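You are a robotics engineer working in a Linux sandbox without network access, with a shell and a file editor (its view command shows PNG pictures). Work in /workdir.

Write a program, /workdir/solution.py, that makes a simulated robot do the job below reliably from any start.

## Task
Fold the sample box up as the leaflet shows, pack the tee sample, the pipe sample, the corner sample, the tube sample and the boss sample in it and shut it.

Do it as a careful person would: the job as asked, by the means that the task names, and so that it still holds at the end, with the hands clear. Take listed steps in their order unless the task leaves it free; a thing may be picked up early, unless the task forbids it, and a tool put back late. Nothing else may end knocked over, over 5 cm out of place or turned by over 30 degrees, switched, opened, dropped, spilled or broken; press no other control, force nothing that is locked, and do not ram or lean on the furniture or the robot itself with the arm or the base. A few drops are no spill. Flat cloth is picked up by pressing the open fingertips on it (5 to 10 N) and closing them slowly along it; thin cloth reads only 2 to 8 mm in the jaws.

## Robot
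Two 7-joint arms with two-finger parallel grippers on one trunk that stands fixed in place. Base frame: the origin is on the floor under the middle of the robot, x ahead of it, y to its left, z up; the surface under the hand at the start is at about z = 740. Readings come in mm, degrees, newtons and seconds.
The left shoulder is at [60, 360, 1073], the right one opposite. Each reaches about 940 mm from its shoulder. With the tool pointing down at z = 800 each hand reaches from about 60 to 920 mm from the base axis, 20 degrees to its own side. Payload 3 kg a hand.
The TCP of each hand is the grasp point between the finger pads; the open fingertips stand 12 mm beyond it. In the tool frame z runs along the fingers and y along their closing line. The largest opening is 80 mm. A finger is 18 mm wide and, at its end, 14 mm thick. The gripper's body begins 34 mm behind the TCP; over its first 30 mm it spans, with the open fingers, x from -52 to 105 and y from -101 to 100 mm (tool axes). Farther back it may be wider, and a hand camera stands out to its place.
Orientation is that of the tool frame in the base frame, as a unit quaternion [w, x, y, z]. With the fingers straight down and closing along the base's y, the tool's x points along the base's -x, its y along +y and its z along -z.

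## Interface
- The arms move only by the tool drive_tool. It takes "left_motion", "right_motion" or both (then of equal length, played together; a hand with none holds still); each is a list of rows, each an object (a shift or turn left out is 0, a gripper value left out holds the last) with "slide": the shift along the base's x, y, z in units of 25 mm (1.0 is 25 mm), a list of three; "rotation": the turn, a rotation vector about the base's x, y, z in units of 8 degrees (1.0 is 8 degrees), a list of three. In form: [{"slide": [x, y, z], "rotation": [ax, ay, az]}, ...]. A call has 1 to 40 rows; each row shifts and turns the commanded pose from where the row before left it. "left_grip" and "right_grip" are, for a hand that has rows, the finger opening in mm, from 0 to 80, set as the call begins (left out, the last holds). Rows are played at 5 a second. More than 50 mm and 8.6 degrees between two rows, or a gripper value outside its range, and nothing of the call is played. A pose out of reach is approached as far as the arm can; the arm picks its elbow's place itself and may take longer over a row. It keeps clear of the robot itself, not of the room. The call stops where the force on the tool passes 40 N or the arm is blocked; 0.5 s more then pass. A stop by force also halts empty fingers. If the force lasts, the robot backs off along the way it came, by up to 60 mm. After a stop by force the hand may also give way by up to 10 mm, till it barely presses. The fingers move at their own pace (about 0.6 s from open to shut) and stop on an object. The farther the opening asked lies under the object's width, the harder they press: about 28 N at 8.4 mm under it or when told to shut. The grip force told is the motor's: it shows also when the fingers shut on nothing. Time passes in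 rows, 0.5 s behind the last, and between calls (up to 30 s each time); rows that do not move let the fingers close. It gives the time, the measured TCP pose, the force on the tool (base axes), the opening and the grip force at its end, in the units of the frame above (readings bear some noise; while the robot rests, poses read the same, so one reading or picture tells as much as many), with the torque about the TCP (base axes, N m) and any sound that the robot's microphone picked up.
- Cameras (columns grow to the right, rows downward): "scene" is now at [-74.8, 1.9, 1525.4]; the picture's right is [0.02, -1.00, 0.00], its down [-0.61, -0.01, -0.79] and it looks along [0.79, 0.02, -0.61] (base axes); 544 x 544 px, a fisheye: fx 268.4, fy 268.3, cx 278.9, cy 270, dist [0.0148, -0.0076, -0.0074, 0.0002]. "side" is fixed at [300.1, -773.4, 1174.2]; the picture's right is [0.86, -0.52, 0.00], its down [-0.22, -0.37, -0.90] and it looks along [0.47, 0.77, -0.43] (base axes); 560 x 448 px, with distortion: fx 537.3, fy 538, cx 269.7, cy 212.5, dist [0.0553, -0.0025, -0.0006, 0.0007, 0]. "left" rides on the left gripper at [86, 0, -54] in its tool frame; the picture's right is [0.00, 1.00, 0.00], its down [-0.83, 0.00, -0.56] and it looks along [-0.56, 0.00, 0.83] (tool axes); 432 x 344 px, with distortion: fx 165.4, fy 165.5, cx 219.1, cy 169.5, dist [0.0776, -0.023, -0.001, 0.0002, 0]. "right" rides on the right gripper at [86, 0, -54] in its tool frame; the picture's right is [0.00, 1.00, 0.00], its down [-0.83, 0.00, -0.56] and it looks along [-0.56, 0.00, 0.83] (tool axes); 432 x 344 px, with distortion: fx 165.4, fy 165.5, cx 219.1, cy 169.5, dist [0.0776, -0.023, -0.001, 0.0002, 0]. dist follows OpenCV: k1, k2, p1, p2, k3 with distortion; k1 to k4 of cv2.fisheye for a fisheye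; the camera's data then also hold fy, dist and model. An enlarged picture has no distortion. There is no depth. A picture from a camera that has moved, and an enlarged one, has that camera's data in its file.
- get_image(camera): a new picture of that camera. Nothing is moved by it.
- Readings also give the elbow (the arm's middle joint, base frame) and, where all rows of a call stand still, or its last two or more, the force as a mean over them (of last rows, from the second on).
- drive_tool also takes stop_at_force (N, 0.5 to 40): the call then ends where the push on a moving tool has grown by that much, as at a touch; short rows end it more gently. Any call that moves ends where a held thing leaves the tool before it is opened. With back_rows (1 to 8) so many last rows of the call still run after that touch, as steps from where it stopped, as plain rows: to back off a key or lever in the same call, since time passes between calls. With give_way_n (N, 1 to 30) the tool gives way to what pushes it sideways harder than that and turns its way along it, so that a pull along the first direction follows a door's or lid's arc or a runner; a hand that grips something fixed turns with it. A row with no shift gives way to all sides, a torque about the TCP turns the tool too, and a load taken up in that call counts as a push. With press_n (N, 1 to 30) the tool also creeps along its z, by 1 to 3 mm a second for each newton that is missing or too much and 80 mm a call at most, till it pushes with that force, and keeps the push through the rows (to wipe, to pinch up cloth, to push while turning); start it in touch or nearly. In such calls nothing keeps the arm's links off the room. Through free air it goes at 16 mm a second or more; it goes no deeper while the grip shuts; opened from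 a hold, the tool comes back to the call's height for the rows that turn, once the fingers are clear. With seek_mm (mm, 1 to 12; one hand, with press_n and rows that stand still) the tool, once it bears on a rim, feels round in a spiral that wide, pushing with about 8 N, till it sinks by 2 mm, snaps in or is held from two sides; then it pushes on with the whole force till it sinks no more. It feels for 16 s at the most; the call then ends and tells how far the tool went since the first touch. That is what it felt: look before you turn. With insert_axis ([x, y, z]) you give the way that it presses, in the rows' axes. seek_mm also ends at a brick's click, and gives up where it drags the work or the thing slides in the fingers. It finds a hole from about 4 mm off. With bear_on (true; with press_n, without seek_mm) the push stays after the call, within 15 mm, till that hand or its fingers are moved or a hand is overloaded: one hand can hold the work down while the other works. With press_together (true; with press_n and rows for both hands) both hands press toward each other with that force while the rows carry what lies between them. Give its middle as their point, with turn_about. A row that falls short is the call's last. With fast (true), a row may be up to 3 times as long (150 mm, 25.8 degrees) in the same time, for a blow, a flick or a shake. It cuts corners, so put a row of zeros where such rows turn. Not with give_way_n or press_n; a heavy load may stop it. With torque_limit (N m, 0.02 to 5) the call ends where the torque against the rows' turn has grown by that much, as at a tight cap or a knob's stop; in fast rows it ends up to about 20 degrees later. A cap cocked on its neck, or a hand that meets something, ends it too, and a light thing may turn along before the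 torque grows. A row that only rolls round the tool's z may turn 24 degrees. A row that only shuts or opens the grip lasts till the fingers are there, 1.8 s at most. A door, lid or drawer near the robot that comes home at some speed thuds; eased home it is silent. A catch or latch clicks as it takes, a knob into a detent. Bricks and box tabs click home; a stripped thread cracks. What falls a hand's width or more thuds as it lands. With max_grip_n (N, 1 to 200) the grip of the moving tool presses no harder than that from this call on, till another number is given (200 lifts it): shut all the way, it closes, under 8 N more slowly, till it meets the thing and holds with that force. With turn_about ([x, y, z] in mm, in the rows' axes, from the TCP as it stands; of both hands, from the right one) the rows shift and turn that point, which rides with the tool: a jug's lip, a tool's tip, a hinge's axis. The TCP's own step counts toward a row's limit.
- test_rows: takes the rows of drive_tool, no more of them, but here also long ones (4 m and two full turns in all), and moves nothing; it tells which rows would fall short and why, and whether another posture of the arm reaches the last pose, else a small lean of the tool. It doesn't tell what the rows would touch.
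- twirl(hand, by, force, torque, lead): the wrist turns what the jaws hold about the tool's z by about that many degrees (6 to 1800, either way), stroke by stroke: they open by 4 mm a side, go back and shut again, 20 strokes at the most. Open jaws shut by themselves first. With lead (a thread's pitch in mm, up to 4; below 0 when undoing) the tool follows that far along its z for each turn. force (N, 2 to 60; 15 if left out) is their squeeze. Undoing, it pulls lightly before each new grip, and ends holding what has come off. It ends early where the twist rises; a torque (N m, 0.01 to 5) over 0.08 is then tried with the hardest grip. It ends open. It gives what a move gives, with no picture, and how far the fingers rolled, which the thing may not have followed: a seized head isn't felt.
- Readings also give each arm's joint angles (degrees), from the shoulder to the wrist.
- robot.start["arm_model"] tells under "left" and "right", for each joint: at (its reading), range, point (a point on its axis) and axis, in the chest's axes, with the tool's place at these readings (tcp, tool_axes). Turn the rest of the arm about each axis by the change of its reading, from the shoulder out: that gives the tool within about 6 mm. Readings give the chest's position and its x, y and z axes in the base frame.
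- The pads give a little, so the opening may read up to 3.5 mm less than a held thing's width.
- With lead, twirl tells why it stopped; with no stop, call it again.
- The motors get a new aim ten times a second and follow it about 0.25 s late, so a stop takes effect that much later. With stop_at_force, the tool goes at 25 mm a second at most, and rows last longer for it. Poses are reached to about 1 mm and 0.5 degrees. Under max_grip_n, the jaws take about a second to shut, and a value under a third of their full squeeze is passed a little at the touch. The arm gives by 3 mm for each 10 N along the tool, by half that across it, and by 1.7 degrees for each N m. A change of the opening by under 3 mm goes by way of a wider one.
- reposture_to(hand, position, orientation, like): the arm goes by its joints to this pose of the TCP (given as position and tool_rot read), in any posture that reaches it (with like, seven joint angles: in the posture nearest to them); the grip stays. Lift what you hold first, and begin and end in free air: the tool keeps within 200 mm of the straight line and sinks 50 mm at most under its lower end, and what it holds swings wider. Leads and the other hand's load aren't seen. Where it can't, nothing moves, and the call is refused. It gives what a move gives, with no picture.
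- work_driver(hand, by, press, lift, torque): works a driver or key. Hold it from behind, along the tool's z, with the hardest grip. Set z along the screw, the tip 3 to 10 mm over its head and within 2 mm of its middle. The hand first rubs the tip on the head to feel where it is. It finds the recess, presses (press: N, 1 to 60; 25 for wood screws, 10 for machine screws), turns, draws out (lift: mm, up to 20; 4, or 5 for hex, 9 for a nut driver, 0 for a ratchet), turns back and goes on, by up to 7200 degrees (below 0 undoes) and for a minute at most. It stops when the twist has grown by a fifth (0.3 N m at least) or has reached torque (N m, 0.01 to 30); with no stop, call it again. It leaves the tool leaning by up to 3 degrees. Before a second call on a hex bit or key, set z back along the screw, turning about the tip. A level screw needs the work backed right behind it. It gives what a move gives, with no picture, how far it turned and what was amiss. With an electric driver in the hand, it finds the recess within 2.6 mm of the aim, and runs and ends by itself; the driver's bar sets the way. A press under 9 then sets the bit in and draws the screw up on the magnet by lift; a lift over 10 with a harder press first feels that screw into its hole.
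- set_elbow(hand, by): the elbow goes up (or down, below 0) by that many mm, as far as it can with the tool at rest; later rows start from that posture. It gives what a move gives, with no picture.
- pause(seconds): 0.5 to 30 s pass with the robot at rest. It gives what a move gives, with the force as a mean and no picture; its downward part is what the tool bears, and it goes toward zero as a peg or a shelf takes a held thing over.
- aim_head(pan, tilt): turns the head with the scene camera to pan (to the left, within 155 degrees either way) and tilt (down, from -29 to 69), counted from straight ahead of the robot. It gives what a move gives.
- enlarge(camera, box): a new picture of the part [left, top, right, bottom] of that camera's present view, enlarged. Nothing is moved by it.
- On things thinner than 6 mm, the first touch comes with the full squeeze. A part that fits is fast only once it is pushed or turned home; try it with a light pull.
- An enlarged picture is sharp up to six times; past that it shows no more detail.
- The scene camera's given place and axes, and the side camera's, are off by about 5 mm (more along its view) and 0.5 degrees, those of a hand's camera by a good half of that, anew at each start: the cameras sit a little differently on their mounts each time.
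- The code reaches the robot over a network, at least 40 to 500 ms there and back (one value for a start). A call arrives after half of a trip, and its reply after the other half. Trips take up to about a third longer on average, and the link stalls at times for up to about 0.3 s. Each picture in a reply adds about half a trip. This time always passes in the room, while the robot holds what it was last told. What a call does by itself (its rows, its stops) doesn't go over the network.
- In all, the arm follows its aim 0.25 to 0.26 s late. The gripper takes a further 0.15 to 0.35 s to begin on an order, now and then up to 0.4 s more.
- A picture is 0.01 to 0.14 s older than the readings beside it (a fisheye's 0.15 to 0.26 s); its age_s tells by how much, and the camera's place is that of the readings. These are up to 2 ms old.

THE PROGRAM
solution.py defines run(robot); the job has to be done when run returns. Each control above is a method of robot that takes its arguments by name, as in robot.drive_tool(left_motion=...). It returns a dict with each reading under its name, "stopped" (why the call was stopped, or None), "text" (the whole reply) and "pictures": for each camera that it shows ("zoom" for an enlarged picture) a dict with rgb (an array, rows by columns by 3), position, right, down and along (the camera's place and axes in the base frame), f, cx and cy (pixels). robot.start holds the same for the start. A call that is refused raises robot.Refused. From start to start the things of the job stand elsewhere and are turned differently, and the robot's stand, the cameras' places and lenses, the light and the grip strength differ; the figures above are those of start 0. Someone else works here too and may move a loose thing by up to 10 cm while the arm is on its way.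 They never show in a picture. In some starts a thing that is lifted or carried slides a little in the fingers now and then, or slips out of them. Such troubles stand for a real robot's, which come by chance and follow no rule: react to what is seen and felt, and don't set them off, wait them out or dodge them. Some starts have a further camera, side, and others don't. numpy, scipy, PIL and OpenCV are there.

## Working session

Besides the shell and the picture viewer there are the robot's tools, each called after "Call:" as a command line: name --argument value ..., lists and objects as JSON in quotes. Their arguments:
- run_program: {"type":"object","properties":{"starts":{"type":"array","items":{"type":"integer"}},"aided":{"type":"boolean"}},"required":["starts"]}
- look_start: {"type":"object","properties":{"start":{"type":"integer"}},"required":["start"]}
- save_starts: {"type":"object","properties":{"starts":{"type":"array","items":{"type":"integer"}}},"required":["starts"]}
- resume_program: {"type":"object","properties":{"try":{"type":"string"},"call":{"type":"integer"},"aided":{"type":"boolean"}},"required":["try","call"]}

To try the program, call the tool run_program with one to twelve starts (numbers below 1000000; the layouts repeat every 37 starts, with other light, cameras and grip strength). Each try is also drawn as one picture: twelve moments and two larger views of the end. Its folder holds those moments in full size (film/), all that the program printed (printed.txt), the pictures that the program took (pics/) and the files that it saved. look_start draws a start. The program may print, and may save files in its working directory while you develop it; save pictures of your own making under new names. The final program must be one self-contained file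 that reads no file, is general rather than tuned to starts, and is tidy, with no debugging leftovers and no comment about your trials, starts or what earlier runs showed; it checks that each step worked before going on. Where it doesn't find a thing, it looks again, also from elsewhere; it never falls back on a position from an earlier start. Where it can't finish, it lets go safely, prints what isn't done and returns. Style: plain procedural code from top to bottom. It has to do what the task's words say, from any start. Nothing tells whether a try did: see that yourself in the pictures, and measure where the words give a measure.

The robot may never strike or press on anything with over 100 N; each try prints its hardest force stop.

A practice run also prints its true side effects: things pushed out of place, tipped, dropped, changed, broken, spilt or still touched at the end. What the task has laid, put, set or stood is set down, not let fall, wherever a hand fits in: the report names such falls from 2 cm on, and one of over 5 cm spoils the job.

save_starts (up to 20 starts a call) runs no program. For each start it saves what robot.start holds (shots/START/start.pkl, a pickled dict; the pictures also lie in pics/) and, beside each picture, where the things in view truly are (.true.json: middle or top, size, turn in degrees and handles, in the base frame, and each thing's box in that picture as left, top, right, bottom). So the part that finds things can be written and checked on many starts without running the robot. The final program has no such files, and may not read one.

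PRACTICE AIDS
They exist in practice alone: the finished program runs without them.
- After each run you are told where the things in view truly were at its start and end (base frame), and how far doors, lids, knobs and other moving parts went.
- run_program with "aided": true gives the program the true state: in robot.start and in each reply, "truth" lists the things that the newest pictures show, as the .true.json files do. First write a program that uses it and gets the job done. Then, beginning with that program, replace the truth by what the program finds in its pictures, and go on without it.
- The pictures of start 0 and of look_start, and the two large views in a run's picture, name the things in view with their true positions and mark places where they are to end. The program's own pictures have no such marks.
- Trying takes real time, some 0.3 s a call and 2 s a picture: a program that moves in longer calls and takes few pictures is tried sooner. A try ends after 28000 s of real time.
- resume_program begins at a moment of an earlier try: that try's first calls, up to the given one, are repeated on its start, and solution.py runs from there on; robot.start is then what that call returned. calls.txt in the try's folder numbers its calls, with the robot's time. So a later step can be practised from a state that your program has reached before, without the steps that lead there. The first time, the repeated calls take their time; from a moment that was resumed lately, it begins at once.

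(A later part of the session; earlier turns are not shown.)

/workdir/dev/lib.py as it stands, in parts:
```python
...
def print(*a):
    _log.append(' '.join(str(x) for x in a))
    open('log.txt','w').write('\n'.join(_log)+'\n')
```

View /workdir/pics/s.png

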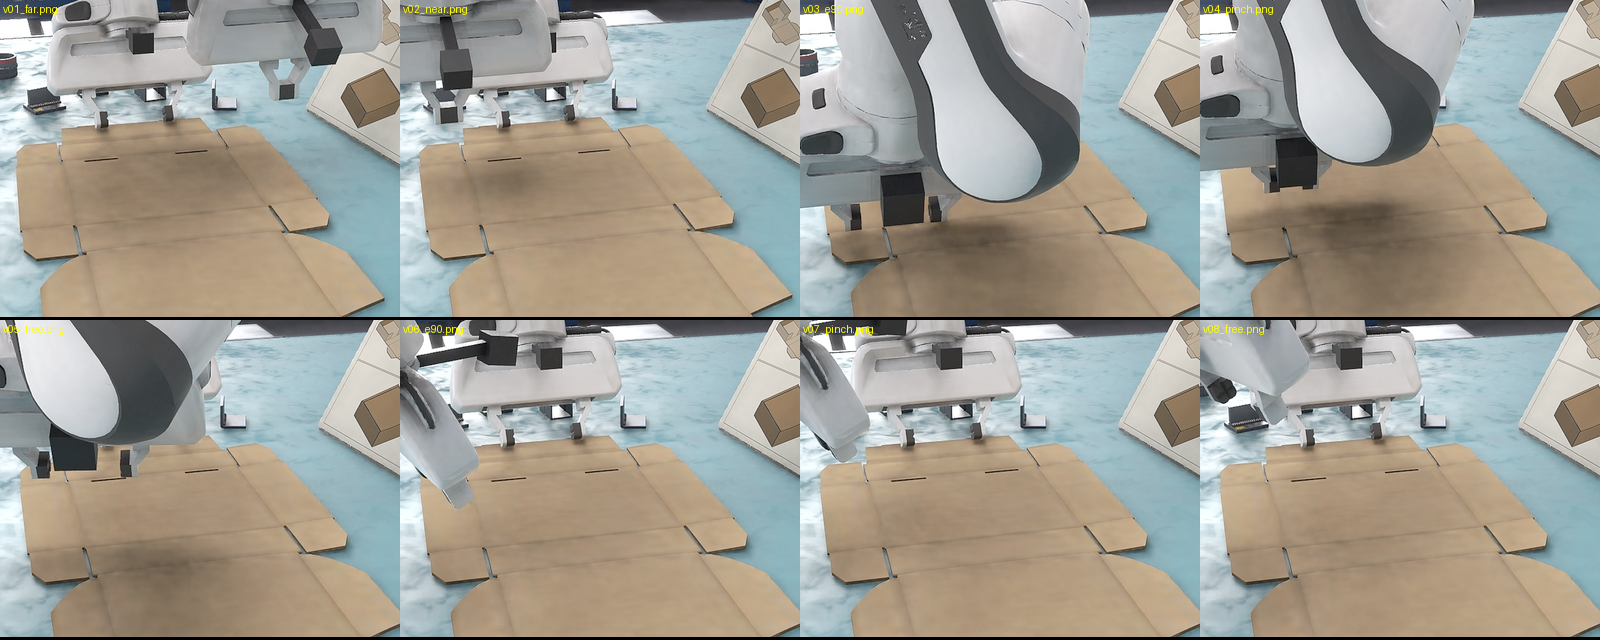

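```bash
cd /workdir; ls; cat dev/lib.py; cat dev/steps.py; cat dev/e3.py
```

```text
dev
layouts.pkl
mk.sh
pics
runs
sheet.py
shots
solution.py
start0
t1.py
t2.py
t3.py
t4.py
import numpy as np, cv2, pickle
from scipy.spatial.transform import Rotation as Rot
from PIL import Image
np.set_printoptions(precision=1,suppress=True,linewidth=200)
class S: pass
def init(robot):
    S.robot=robot; S.r=robot.start; S.cmd={h:measured(h) for h in ('left','right')}; S.n=0
    S.T={}
    S.pics=dict(robot.start.get('pictures') or {})
    note_truth(robot.start)
    if 'side' not in S.pics:
        r=robot.get_image(camera='side'); S.pics['side']=r['pictures']['side']; note_truth(r)
def note_truth(r):
    t=r.get('truth')
    if not t: return
    if isinstance(t,dict): t=t.get('things',t)
    for x in t: S.T[x['name'].replace('sample box ','')]=x
    if 'sample box' in S.T:
        b=S.T['sample box']; S.c=np.array([b['centre'][0],b['centre'][1],740.]); S.B=Rot.from_euler('z',b['yaw'],degrees=True).as_matrix()
def measured(h):
    q=S.r[h+'_tool_rot']
    return np.array(S.r[h+'_position'],float),Rot.from_quat([q[1],q[2],q[3],q[0]]).as_matrix()
def W(p): return S.c+S.B@np.array(p,float)
def toB(p): return S.B.T@(np.array(p,float)-S.c)
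def rv(ax,deg): return Rot.from_rotvec(np.array(ax,float)/np.linalg.norm(ax)*np.radians(deg)).as_matrix()
def frame(x,z=(0,0,-1)):
    z=np.array(z,float); z/=np.linalg.norm(z); x=np.array(x,float); x=x-z*(x@z); x/=np.linalg.norm(x)
    return np.column_stack([x,np.cross(z,x),z])
def P(tip,R):
    "fingertip pose in box frame -> TCP pose in base"
    R=S.B@R
    return W(tip)-12*R[:,2],R
def steps(a,b,mm,deg):
    return max(1,int(np.ceil(max(np.linalg.norm(b[0]-a[0])/mm,np.degrees(Rot.from_matrix(b[1]@a[1].T).magnitude())/deg)-1e-6)))
def move(left=None,right=None,mm=30,deg=7,lg=None,rg=None,hold=0,**kw):
    paths={h:(p if isinstance(p,list) else [p]) for h,p in (('left',left),('right',right)) if p is not None}
    n=max(len(p) for p in paths.values())
    for h in paths: paths[h]=paths[h]+[paths[h][-1]]*(n-len(paths[h]))
    rows={h:[] for h in paths}; cur={h:S.cmd[h] for h in paths}
    for i in range(n):
        k=max(steps(cur[h],paths[h][i],mm,deg) for h in paths)
        for h in paths:
            b=paths[h][i]; a=cur[h]
            rows[h]+=[{'slide':((b[0]-a[0])/k/25).tolist(),'rotation':(Rot.from_matrix(b[1]@a[1].T).as_rotvec(degrees=True)/k/8).tolist()}]*k
            cur[h]=b
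    for h in paths: rows[h]+=[{'slide':[0,0,0]}]*hold
    N=len(rows[h])
    for i in range(0,N,40):
        args={h+'_motion':rows[h][i:i+40] for h in paths}
        if lg is not None: args['left_grip']=lg
        if rg is not None: args['right_grip']=rg
        S.r=S.robot.drive_tool(**args,**kw)
        if S.r['stopped']: break
    for h in paths: S.cmd[h]=measured(h) if S.r['stopped'] or 'press_n' in kw else cur[h]
    if S.r['stopped']: print('  stopped:',S.r['stopped'][:110])
    extra=[l for l in S.r['text'].split('\n') if not l.startswith(('t:','left_','right_','chest','head','stopped','stops so')) and 'joints allow' not in l]
    if extra: print('  text:',' | '.join(extra)[:400])
    return S.r
def tip(h):
    p,R=measured(h); return toB(p+12*R[:,2])
def rep(tag='',hs='lr'):
    s=f"{tag} t={S.r['t']:.1f}"
    for h in [x for x in ('left','right') if x[0] in hs]:
        s+=f" | {h[0]} tip {tip(h)} F {S.B.T@np.array(S.r[h+'_force'])} e {S.B.T@(measured(h)[0]-S.cmd[h][0])} w {S.r[h+'_gripper_width']}"
    print(s)
def project(pic,X):
    X=np.atleast_2d(X)-pic['position']; x=X@pic['right']; y=X@pic['down']; z=X@pic['along']
    d=pic.get('dist'); 
    if pic.get('model')=='fisheye':
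        r=np.hypot(x,y); t=np.arctan2(r,z); td=t*(1+d[0]*t**2+d[1]*t**4+d[2]*t**6+d[3]*t**8); a=x*td/np.maximum(r,1e-9); b=y*td/np.maximum(r,1e-9)
    else:
        a=x/z; b=y/z
        if d is not None:
            r2=a*a+b*b; k=1+d[0]*r2+d[1]*r2**2+d[4]*r2**3
            a,b=a*k+2*d[2]*a*b+d[3]*(r2+2*a*a),b*k+d[2]*(r2+2*b*b)+2*d[3]*a*b
    return np.column_stack([pic['f']*a+pic['cx'],pic.get('fy',pic['f'])*b+pic['cy']])
def zoom(cam,pts,name=None):
    uv=project(S.pics[cam],np.array(pts))
    h,w={'side':(448,560),'scene':(544,544)}[cam]
    box=[int(max(0,uv[:,0].min())),int(max(0,uv[:,1].min())),int(min(w,uv[:,0].max())),int(min(h,uv[:,1].max()))]
    r=S.robot.enlarge(camera=cam,box=box)
    if name: Image.fromarray(r['pictures']['zoom']['rgb']).save(name+'.png')
    return r
def look(tag,cam='side',lim=(-150,150,-190,190,0,130)):
    S.n+=1
    r=zoom(cam,[W([u,v,z]) for u in lim[:2] for v in lim[2:4] for z in lim[4:]],f'v{S.n:02d}_{tag}')
    t=r.get('truth') or []
    if isinstance(t,dict): t=t.get('things',t)
    print(f'  [{S.n} {tag}]',' '.join(f"{''.join(w[0] for w in x['name'].split()[2:])}={x['now']:.0f}" for x in sorted(t,key=lambda x:x['name']) if 'now' in x),[(toB(x['centre']),x['yaw'],x['tilt']) for x in t if x['name']=='sample box'])
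    return r
_log=[]
def print(*a):
    _log.append(' '.join(str(x) for x in a))
    open('log.txt','w').write('\n'.join(_log)+'\n')
def lean(d,pitch,cam_up=True):
    "hand whose top leans toward horizontal direction d (box frame); closing axis level, across d"
    d=np.array([d[0],d[1],0.]); d/=np.linalg.norm(d); t=np.radians(pitch)
    return frame(-d if cam_up else d,-d*np.sin(t)-np.array([0,0,np.cos(t)]))
def M(h,path,grip=None,**kw):
    return move(**{h:path,h[0]+'g':grip},**kw)
def hold_down(h,u,v,d,force=24,pitch=30,grip=70):
    R=lean(d,pitch); z=3.3+8.5*np.sin(np.radians(pitch))
    M(h,[P([u,v,70],R),P([u,v,z+4],R)],grip)
    M(h,[P([u,v,z-1],R)],mm=1)
    M(h,[P([u,v,z-force/2.4],R)],mm=2,hold=2); rep('hold',h[0])
def let_go(h,up=70):
    p,R=measured(h); M(h,(p+[0,0,up],S.cmd[h][1]))
def fold_side(h,s,v=0,z0=0,end=157):
    R=frame([0,1,0]); L=51.5
    def Q(u,z): return P([s*(u+12.5),v,z],R)
    M(h,[Q(150,80),Q(148,3)],0)
    M(h,[Q(147,z0),Q(139.5,z0)],mm=1,hold=1); rep('push',h[0])
    def A(a):
        t=np.radians(a)
        return Q(91.5+1.5*np.sin(t)+(L if a<90 else 40)*np.cos(t),1.5+min(L*np.sin(t)-12,40*np.sin(t))-(1.5*np.cos(t) if a>90 else 0))
    M(h,[Q(139.5-L*(1-np.cos(t)),z0+L*np.sin(t)) for t in np.radians(np.arange(4,53,4))],mm=5); rep('lift',h[0])
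    M(h,[Q(148,32),Q(148,10),Q(137,10)]+[A(x) for x in list(range(25,end,6))+[end]],mm=10,hold=2); rep('over',h[0])
    M(h,[A(x) for x in range(end,74,-10)]+[Q(110,80)],mm=15)
def fold_ear(h,s,e,gap=21):
    "s: side (sign of u), e: end (sign of v)"
    w=60
    def Q(a,z,r=44):
        t=np.radians(a); yaw=np.radians(max(0,50*(1-a/90)))
        R=lean([s*np.sin(yaw),e*np.cos(yaw)],25)
        d=np.array([-s*np.sin(t),e*np.cos(t),0]); n=np.array([s*np.cos(t),e*np.sin(t),0])
        out=np.array([s*np.cos(yaw),-e*np.sin(yaw),0]); back=np.array([s*np.sin(yaw),e*np.cos(yaw),0])
        reach=1.5+6.5*abs(n@out)+8.2*abs(n@back)
        return P(np.array([s*91.5,e*78.2,z])+r*d+reach*n+out*(w/2+6.5),R)
    M(h,[Q(-35,80),Q(-35,12)],w)
    M(h,[Q(a,12) for a in range(-30,91,6)],mm=10,hold=2); rep('ear90',h[0]); look('e90')
    M(h,[Q(100,20),Q(110,27),Q(120,27)],mm=10,hold=2); rep('ear120',h[0])
    R=lean([0,e],25)
    M(h,[P([s*(93-gap/2),e*(78.2-36),27],R)],gap,mm=4,hold=4); rep('pinch',h[0]); look('pinch')
    M(h,[Q(110,27),Q(95,27),Q(80,27),Q(70,80)],w,mm=10); look('free')
def run(robot):
    init(robot)
    RL=frame([0,-1,0],[0,.5,-.866])
    R=frame([0,1,0])
    move(left=P([55,-60,60],RL),right=P([-170,30,60],R),lg=0,rg=0)
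    move(left=P([55,-60,12],RL),hold=1)
    move(left=P([55,-60,6],RL),mm=1)
    move(left=P([55,-60,-4],RL),mm=2,hold=2); rep('down')
    L=51.5; lim=(-170,-30,-140,140,0,70)
    def Q(u,z): return P([u-12.5,30,z],R)
    move(right=[Q(-150,30),Q(-147,3)],hold=1)
    move(right=[Q(-147,0),Q(-139.5,0)],mm=1,hold=2); rep('push')
    move(right=[Q(-139.5+L*(1-np.cos(t)),L*np.sin(t)) for t in np.radians(np.arange(4,53,4))],mm=5)
    move(right=[Q(-150,30),Q(-150,10),Q(-137,10)])
    def A(a):
        t=np.radians(a)
        return Q(-91.5-1.5*np.sin(t)-(L if t<np.pi/2 else 40)*np.cos(t),1.5+min(L*np.sin(t)-12,40*np.sin(t))-(1.5*np.cos(t) if a>90 else 0))
    a0=25
    for a in (90,120,140,155,170,178):
        move(right=[A(x) for x in list(range(a0,a,5))+[a]],mm=8,hold=5); rep(f'a{a}','r'); look(f'a{a}',lim=lim)
        move(right=[A(x) for x in range(a,24,-10)]+[A(25)],mm=12); look(f'rel{a}',lim=lim)
    robot.pause(seconds=20); look('wait',lim=lim)
```

View /workdir/start0/pics/000_scene.png

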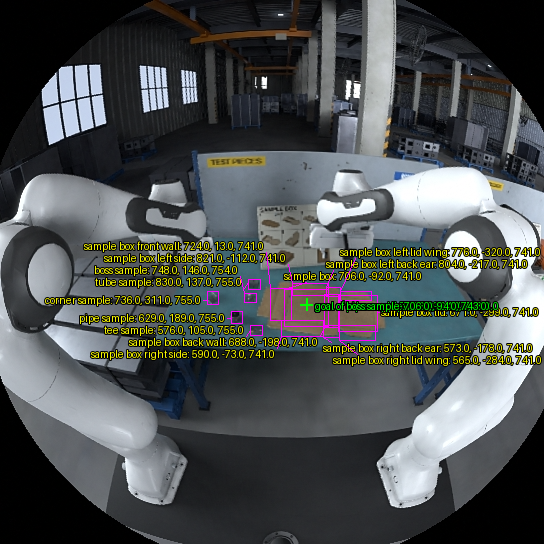

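View /workdir/start0/pics/000_side.png

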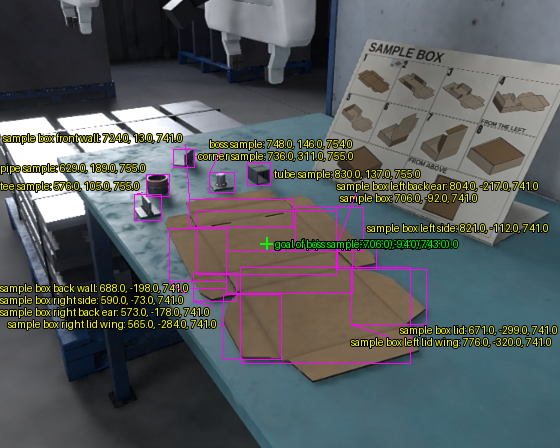

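```bash
cd /workdir; ls pics runs dev; cat shots/0/pics/000_side.true.json 2>/dev/null | head -c 5000; ls shots/0 shots/0/pics; cat t4.py
```

```text
dev:
e1.py
e2.py
e3.py
e4.py
lib.py
steps.py

pics:
s.png
sc0.png
sc1.png
steps0.png
steps1.png

runs:
003_start0
004_start0
005_start12
006_start12
007_start12
008_start12
009_start12
010_start12
011_start12
012_start10
{"time_s": 0.0, "things": [{"name": "sample box", "centre": [706.0, -92.0, 741.0], "size": [183.0, 163.0, 3.0], "yaw": 170.0, "tilt": 0, "foot_top_z": [740.0, 743.0], "box": [197, 210, 336, 274]}, {"name": "tee sample", "centre": [576.0, 105.0, 755.0], "size": [44.0, 38.0, 30.0], "yaw": -93.0, "tilt": 0, "foot_top_z": [740.0, 770.0], "box": [134, 194, 161, 220]}, {"name": "sample box inside", "top": [706.0, -94.0, 743.0], "size": [156.0, 126.0], "yaw": 170.0}, {"name": "pipe sample", "centre": [629.0, 189.0, 755.0], "size": [42.0, 42.0, 30.0], "yaw": -41.0, "tilt": 0, "foot_top_z": [740.0, 770.0], "box": [146, 174, 169, 196]}, {"name": "corner sample", "centre": [736.0, 311.0, 755.0], "size": [44.0, 32.0, 30.0], "yaw": -138.0, "tilt": 0, "foot_top_z": [740.0, 770.0], "box": [173, 149, 194, 167]}, {"name": "tube sample", "centre": [830.0, 137.0, 755.0], "size": [46.0, 30.0, 30.0], "yaw": 88.0, "tilt": 0, "foot_top_z": [740.0, 770.0], "box": [247, 162, 270, 185]}, {"name": "boss sample", "centre": [748.0, 146.0, 754.0], "size": [40.0, 40.0, 28.0], "yaw": 169.0, "tilt": 0, "foot_top_z": [740.0, 768.0], "box": [209, 172, 234, 192]}, {"name": "sample box back wall", "centre": [688.0, -198.0, 741.0], "moves": "turns", "axis": [-0.99, 0.17, 0.0], "pivot": [692.0, -173.0, 741.0], "now": -0.0, "shut_open": [90.0, 0.0], "box": [226, 251, 352, 293]}, {"name": "sample box right back ear", "centre": [573.0, -178.0, 741.0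], "handles": [[573.0, -201.0, 741.0]], "moves": "turns", "axis": [-0.99, 0.17, 0.0], "pivot": [577.0, -150.0, 741.0], "now": 0.0, "shut_open": [90.0, 0.0], "box": [193, 273, 236, 301]}, {"name": "sample box right side", "centre": [590.0, -73.0, 741.0], "moves": "turns", "axis": [0.17, 0.99, 0.0], "pivot": [616.0, -77.0, 741.0], "now": 0.0, "shut_open": [90.0, 0.0], "box": [169, 228, 226, 281]}, {"name": "sample box lid", "centre": [671.0, -299.0, 741.0], "moves": "turns", "axis": [-0.99, 0.17, 0.0], "pivot": [684.0, -223.0, 741.0], "now": 0.0, "shut_open": [90.0, 0.0], "box": [240, 267, 410, 363]}, {"name": "sample box right lid wing", "centre": [565.0, -284.0, 741.0], "handles": [[548.0, -293.0, 741.0]], "moves": "turns", "axis": [0.17, 0.99, 0.0], "pivot": [585.0, -284.0, 741.0], "now": 0.0, "shut_open": [90.0, 0.0], "box": [223, 294, 281, 359]}, {"name": "sample box left back ear", "centre": [804.0, -217.0, 741.0], "handles": [[790.0, -237.0, 741.0]], "moves": "turns", "axis": [-0.99, 0.17, 0.0], "pivot": [809.0, -189.0, 741.0], "now": 0.0, "shut_open": [90.0, 0.0], "box": [337, 244, 376, 269]}, {"name": "sample box left side", "centre": [821.0, -112.0, 741.0], "moves": "turns", "axis": [-0.17, -0.99, 0.0], "pivot": [796.0, -108.0, 741.0], "now": 0.0, "shut_open": [90.0, 0.0], "box": [295, 207, 363, 251]}, {"name": "sample box left lid wing", "centre": [776.0, -320.0, 741.0], "handles": [[789.0, -334.0, 741.0]], "moves": "turns", "axis": [-0.17, -0.99, 0.0], "pivot": [757.0, -313.0, 741.0], "now": 0.0, "shut_open": [90.0, 0.0], "box": [351, 269, 426, 324]}, {"name": "sample box front wall", "centre": [724.0, 13.0, 741.0], "moves": "turns", "axis": [0.99, -0.17, 0.0], "pivot": [719.0, -12.0, 741.0], "now": -0.0, "shut_open": [90.0, 0.0], "box": [189, 199, 293, 227]}]}shots/0:
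pics
start.pkl

shots/0/pics:
000_left.json
000_left.png
000_left.true.json
000_right.json
000_right.png
000_right.true.json
000_scene.json
000_scene.png
000_scene.true.json
000_side.json
000_side.png
000_side.true.json
import sys,json,glob; sys.path.insert(0,'dev')
import pickle,numpy as np,cv2
from lib import project
k=1/3.
xs=np.arange(250,1150,1/k); ys=np.arange(-750,550,1/k)
Y,X=np.meshgrid(ys,xs)
Pp=np.stack([X,Y,np.full_like(X,740)],-1).reshape(-1,3)
H=[(67,-192),(89,-189),(93,-139),(141,-139),(143,137),(130,263),(70,329)]
OUT=np.array(H+[(-a,b) for a,b in H[::-1]],np.float32)
L={}
for s in range(37):
    d=pickle.load(open(f'shots/{s}/start.pkl','rb')); p=d['pictures']['scene']
    uv=project(p,Pp).reshape(X.shape+(2,)).astype(np.float32)
    im=cv2.remap(p['rgb'],uv[...,0],uv[...,1],cv2.INTER_LINEAR).astype(float)
    teal=((im[...,1]-im[...,0])/(im.sum(-1)+1)>.06)&((im[...,2]-im[...,1])/(im.sum(-1)+1)<.09)
    fr=teal[:,(ys>-500)&(ys<300)].mean(1); edge=xs[np.argmax(fr>.5)]
    T={}
    for f in sorted(glob.glob(f'shots/{s}/pics/*.true.json')):
        for t in json.load(open(f))['things']: T[t['name']]=t
    sm=np.array([T[n+' sample']['centre'][:2] for n in ('tee','pipe','corner','tube','boss')])
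    L[s]=dict(edge=edge+15,samples=sm,box=T['sample box']['centre'][:2],yaw=T['sample box']['yaw'])
    o=f'{s:2d} edge {edge+15:.0f} maxS {np.hypot(*(sm-[60,360]).T).max():.0f} |'
    for yaw in (180,-165,-150,-135,0):
        if (yaw==0)!=(s in (6,27)): continue
        a=np.radians(yaw); R=np.array([[np.cos(a),-np.sin(a)],[np.sin(a),np.cos(a)]])
        x=edge+15+91.5*abs(np.cos(a))+81.5*abs(np.sin(a))+8-abs(np.sin(a))*30
        for y in np.arange(-450,100,5):
            q=(sm-[x,y])@R
            if min(-cv2.pointPolygonTest(OUT,(float(a),float(b)),True) for a,b in q)<65: break
        o+=f' ({x:.0f},{y:.0f}) {np.hypot(x-60,y-360):.0f} |'
    print(o)
pickle.dump(L,open('layouts.pkl','wb'))
```

View /workdir/pics/steps0.png

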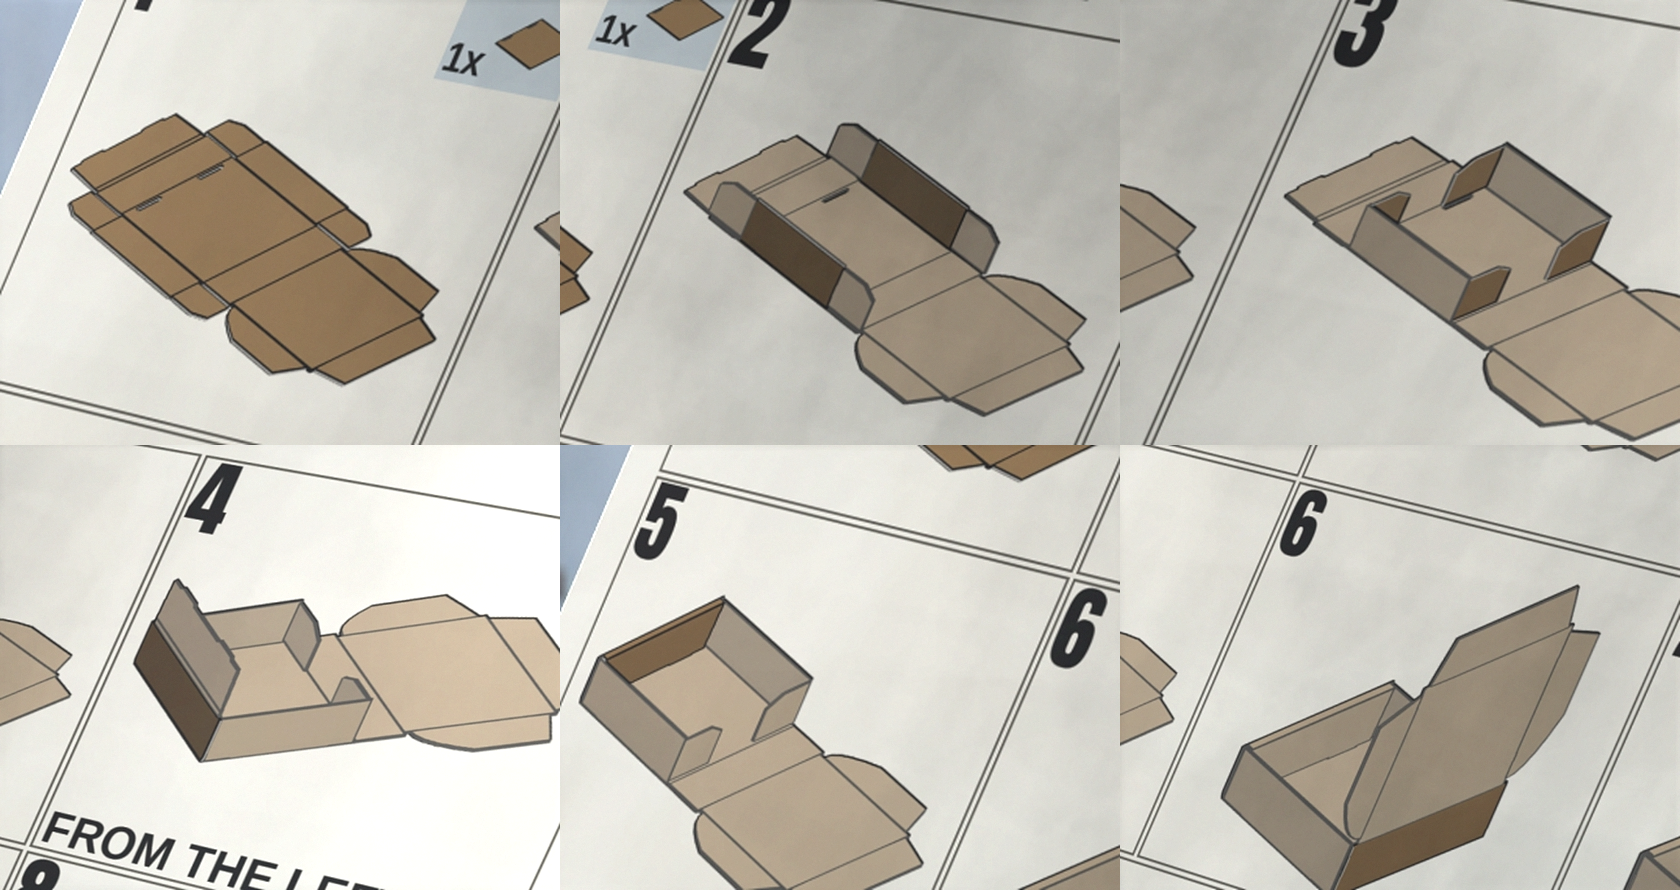

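View /workdir/pics/steps1.png

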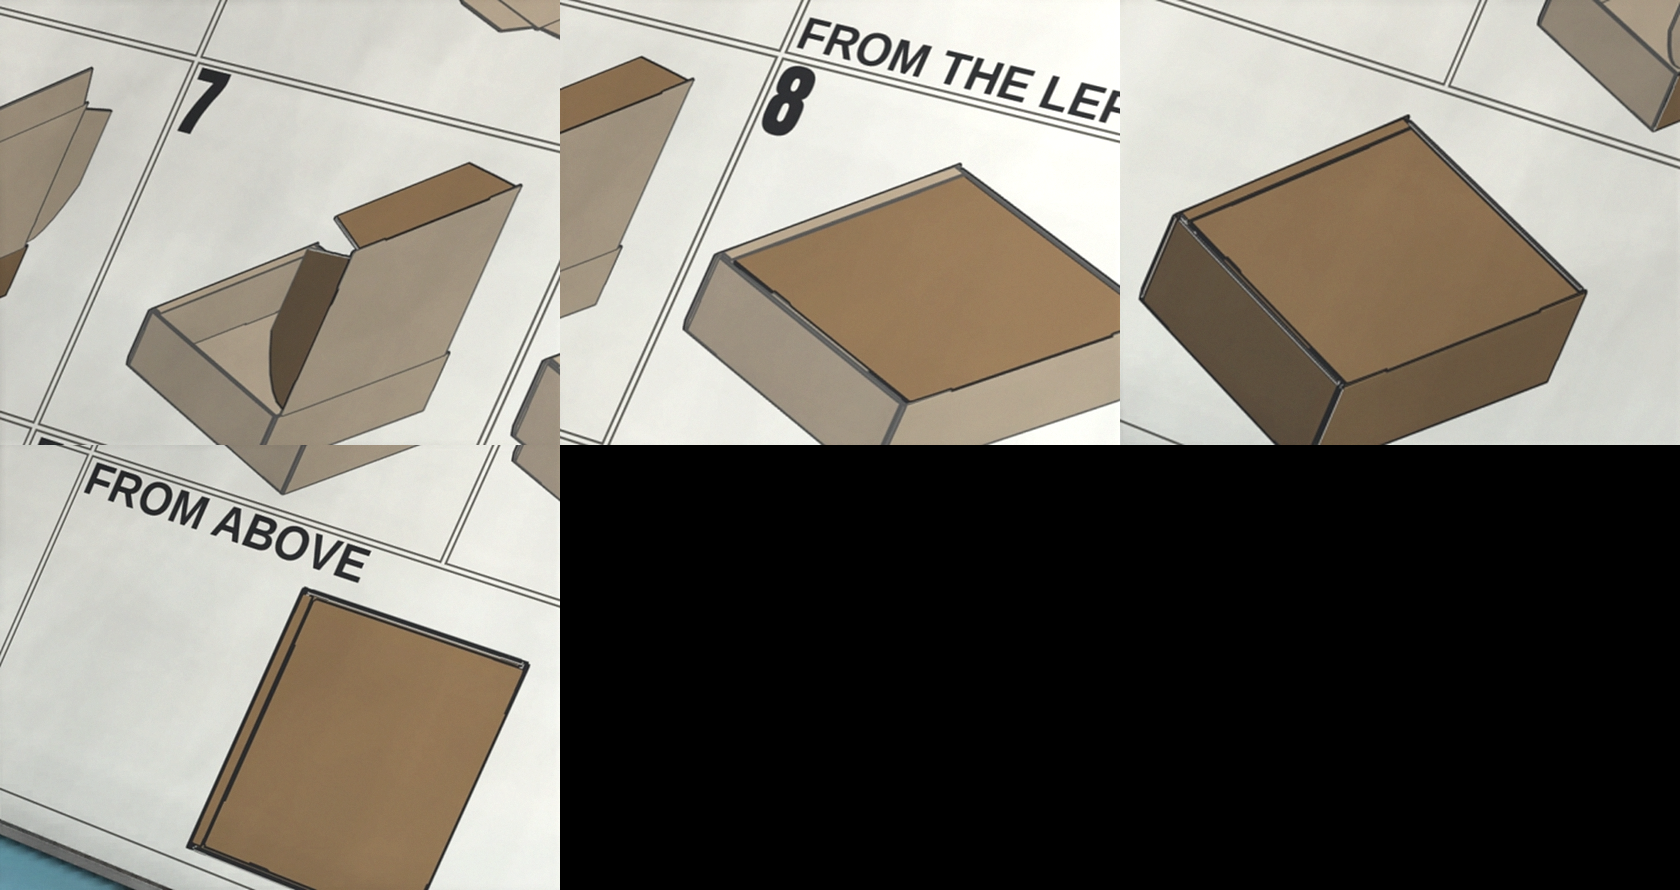

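```bash
cd /workdir; python3 -c "
import pickle,pprint
d=pickle.load(open('shots/0/start.pkl','rb'))
print(d.keys())
pprint.pprint(d['arm_model'],width=200,compact=True)
for s in (1,2,3):
    e=pickle.load(open(f'shots/{s}/start.pkl','rb'))
    print(e['arm_model']['left']['joints'][0] if 'joints' in e['arm_model']['left'] else '', e['chest position'], e['left_joint angles'], e['left_position'])
L=pickle.load(open('layouts.pkl','rb'))
for s in L: print(s,L[s]['edge'],L[s]['box'],L[s]['yaw'],L[s]['samples'].astype(int).tolist())
"
```

```text
dict_keys(['stopped', 'text', 't', 'left_position', 'left_tool_rot', 'left_force', 'left_wrist_torque', 'left_gripper_width', 'left_finger_force', 'left_joint angles', 'left_elbow', 'right_position', 'right_tool_rot', 'right_force', 'right_wrist_torque', 'right_gripper_width', 'right_finger_force', 'right_joint angles', 'right_elbow', 'chest position', 'chest axes', 'head pan, tilt', 'pictures', 'arm_model'])
{'left': {'at': [2.74, -8.05, 3.53, 131.22, 0.59, 56.81, 5.92],
          'axis': [[0.0, 0.0, -1.0], [0.0477, 0.9989, 0.0], [0.1399, -0.0067, -0.9901], [0.1086, 0.9941, 0.0086], [-0.8325, 0.0862, 0.5473], [0.103, 0.9947, 0.0], [0.0, 0.0, 1.0]],
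          'point': [[60.0, 360.0, 0.0], [60.0, 360.0, 0.0], [15.8, 362.1, 312.9], [97.0, 353.1, 324.4], [461.5, 314.5, 183.3], [461.5, 314.5, 183.3], [549.0, 305.5, 76.3]],
          'range': [[-164.0, 164.0], [-99.0, 99.0], [-164.0, 164.0], [6.0, 174.0], [-164.0, 164.0], [-33.0, 179.0], [-209.0, 119.0]],
          'slides': [False, False, False, False, False, False, False],
          'tcp': [549.0, 305.5, -23.7],
          'tool_axes': [[-1.0, -0.0001, 0.0], [-0.0001, 1.0, 0.0], [0.0, 0.0, -1.0]]},
 'right': {'at': [12.58, 11.81, 5.21, 107.21, -1.22, 61.03, 18.27],
           'axis': [[0.0, 0.0, 1.0], [-0.2178, 0.976, 0.0], [0.1997, 0.0446, 0.9789], [-0.3036, 0.9526, 0.0186], [0.8309, 0.2743, -0.4842], [-0.3135, 0.9496, 0.0], [0.0002, 0.0, -1.0]],
           'point': [[60.0, -360.0, 0.0], [60.0, -360.0, 0.0], [123.1, -345.9, 309.3], [200.0, -321.1, 292.5], [557.5, -204.9, 178.7], [557.5, -204.9, 178.7], [641.1, -177.3, 71.8]],
           'range': [[-164.0, 164.0], [-99.0, 99.0], [-164.0, 164.0], [6.0, 174.0], [-164.0, 164.0], [-33.0, 179.0], [-209.0, 119.0]],
           'slides': [False, False, False, False, False, False, False],
           'tcp': [641.1, -177.3, -28.2],
           'tool_axes': [[-1.0, 0.0, -0.0002], [0.0, 1.0, 0.0], [0.0002, 0.0, -1.0]]}}
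 [-0.0, 0.2, 1072.9] [13.1, 1.1, 6.3, 116.6, -0.1, 62.3, 19.5] [583.4, 175.4, 1074.7]
 [0.0, 0.0, 1072.9] [1.9, -25.1, 4.7, 156.7, 2.7, 48.4, 4.4] [428.4, 318.3, 993.7]
 [-0.0, -0.1, 1072.9] [21.2, 3.0, 6.4, 128.1, -0.4, 48.9, 27.9] [530.1, 114.1, 987.2]
0 490.0 [706.0, -92.0] 170.0 [[576, 105], [629, 189], [736, 311], [830, 137], [748, 146]]
1 352.0 [530.0, -255.0] -150.0 [[543, 31], [542, 239], [421, 83], [744, -72], [622, 95]]
2 400.0 [638.0, -89.0] -173.0 [[695, 250], [737, 113], [636, 353], [458, 249], [534, 204]]
3 400.0 [625.0, -304.0] -179.0 [[511, 68], [721, 168], [592, 18], [435, 1], [642, 137]]
4 400.0 [579.0, -86.0] -168.0 [[595, 140], [737, 60], [826, 79], [678, 182], [563, 221]]
5 400.0 [588.0, -163.0] 149.0 [[467, 293], [635, 157], [689, 85], [441, 49], [493, 128]]
6 397.0 [601.0, -142.0] -25.0 [[468, 93], [606, 371], [540, 196], [458, 171], [605, 212]]
7 508.0 [716.0, -190.0] 160.0 [[683, 40], [817, 3], [828, 136], [630, 150], [741, 129]]
8 460.0 [617.0, -108.0] -152.0 [[569, 293], [870, 105], [801, 279], [731, 193], [598, 130]]
9 397.0 [546.0, -191.0] -162.0 [[755, 213], [716, 54], [483, 185], [535, 87], [554, 163]]
10 352.0 [580.0, -180.0] -178.0 [[473, 99], [426, 270], [703, 52], [616, 116], [539, 154]]
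11 499.0 [663.0, -128.0] -169.0 [[593, 220], [604, 100], [726, 157], [789, 94], [590, 329]]
12 412.0 [548.0, -118.0] -177.0 [[617, 182], [503, 157], [608, 102], [712, 199], [488, 276]]
13 493.0 [682.0, -104.0] 173.0 [[880, 72], [562, 97], [676, 116], [753, 271], [873, 242]]
14 442.0 [587.0, -118.0] -162.0 [[718, 178], [811, 135], [529, 205], [751, 275], [593, 268]]
15 454.0 [663.0, -192.0] 141.0 [[595, 211], [513, 77], [669, 79], [685, 195], [826, 100]]
16 454.0 [683.0, -81.0] 179.0 [[677, 309], [850, 211], [562, 132], [729, 175], [792, 286]]
17 502.0 [707.0, -117.0] 172.0 [[773, 227], [550, 197], [566, 82], [635, 238], [895, 109]]
18 394.0 [605.0, -190.0] -176.0 [[737, 184], [447, 175], [764, 31], [559, 180], [663, 248]]
19 454.0 [682.0, -243.0] -174.0 [[603, -13], [512, 22], [730, 76], [575, 93], [760, 2]]
20 406.0 [580.0, -202.0] 153.0 [[737, -18], [576, 127], [482, 172], [768, 178], [455, 17]]
21 400.0 [646.0, -227.0] 168.0 [[794, 65], [499, 87], [716, 203], [694, 47], [469, 158]]
22 442.0 [687.0, -266.0] 155.0 [[645, 32], [745, 98], [749, -17], [528, -20], [828, 70]]
23 397.0 [644.0, -185.0] -166.0 [[628, 46], [621, 174], [715, 83], [483, 176], [518, 51]]
24 442.0 [630.0, -190.0] -147.0 [[619, 171], [501, 83], [841, 168], [710, 77], [658, 259]]
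25 493.0 [675.0, -276.0] -152.0 [[648, 286], [800, 213], [872, 30], [599, -2], [726, 242]]
26 343.0 [644.0, -242.0] -159.0 [[399, 79], [522, 0], [558, 133], [406, -49], [653, -4]]
27 493.0 [655.0, -172.0] -2.0 [[825, 211], [540, 134], [893, 155], [566, 206], [671, 202]]
28 364.0 [553.0, -264.0] 169.0 [[478, -8], [628, 150], [523, 150], [692, 196], [561, 34]]
29 400.0 [620.0, -215.0] 171.0 [[785, 103], [651, 98], [717, 198], [496, 219], [483, 128]]
30 352.0 [667.0, -138.0] -171.0 [[481, 235], [683, 125], [427, 132], [561, 145], [455, 66]]
31 415.0 [551.0, -154.0] -173.0 [[531, 254], [486, 131], [684, 352], [766, 140], [660, 138]]
32 403.0 [544.0, -64.0] -162.0 [[604, 287], [519, 273], [717, 174], [704, 262], [795, 296]]
33 403.0 [671.0, -164.0] 148.0 [[666, 213], [497, 138], [618, 317], [743, 85], [532, 296]]
34 397.0 [615.0, -236.0] 178.0 [[630, 87], [477, 121], [580, 154], [774, 32], [676, 0]]
35 394.0 [640.0, -252.0] 179.0 [[597, 84], [726, 21], [466, 25], [599, 235], [751, 101]]
36 493.0 [698.0, -105.0] 174.0 [[646, 120], [660, 238], [589, 200], [652, 307], [738, 118]]
```

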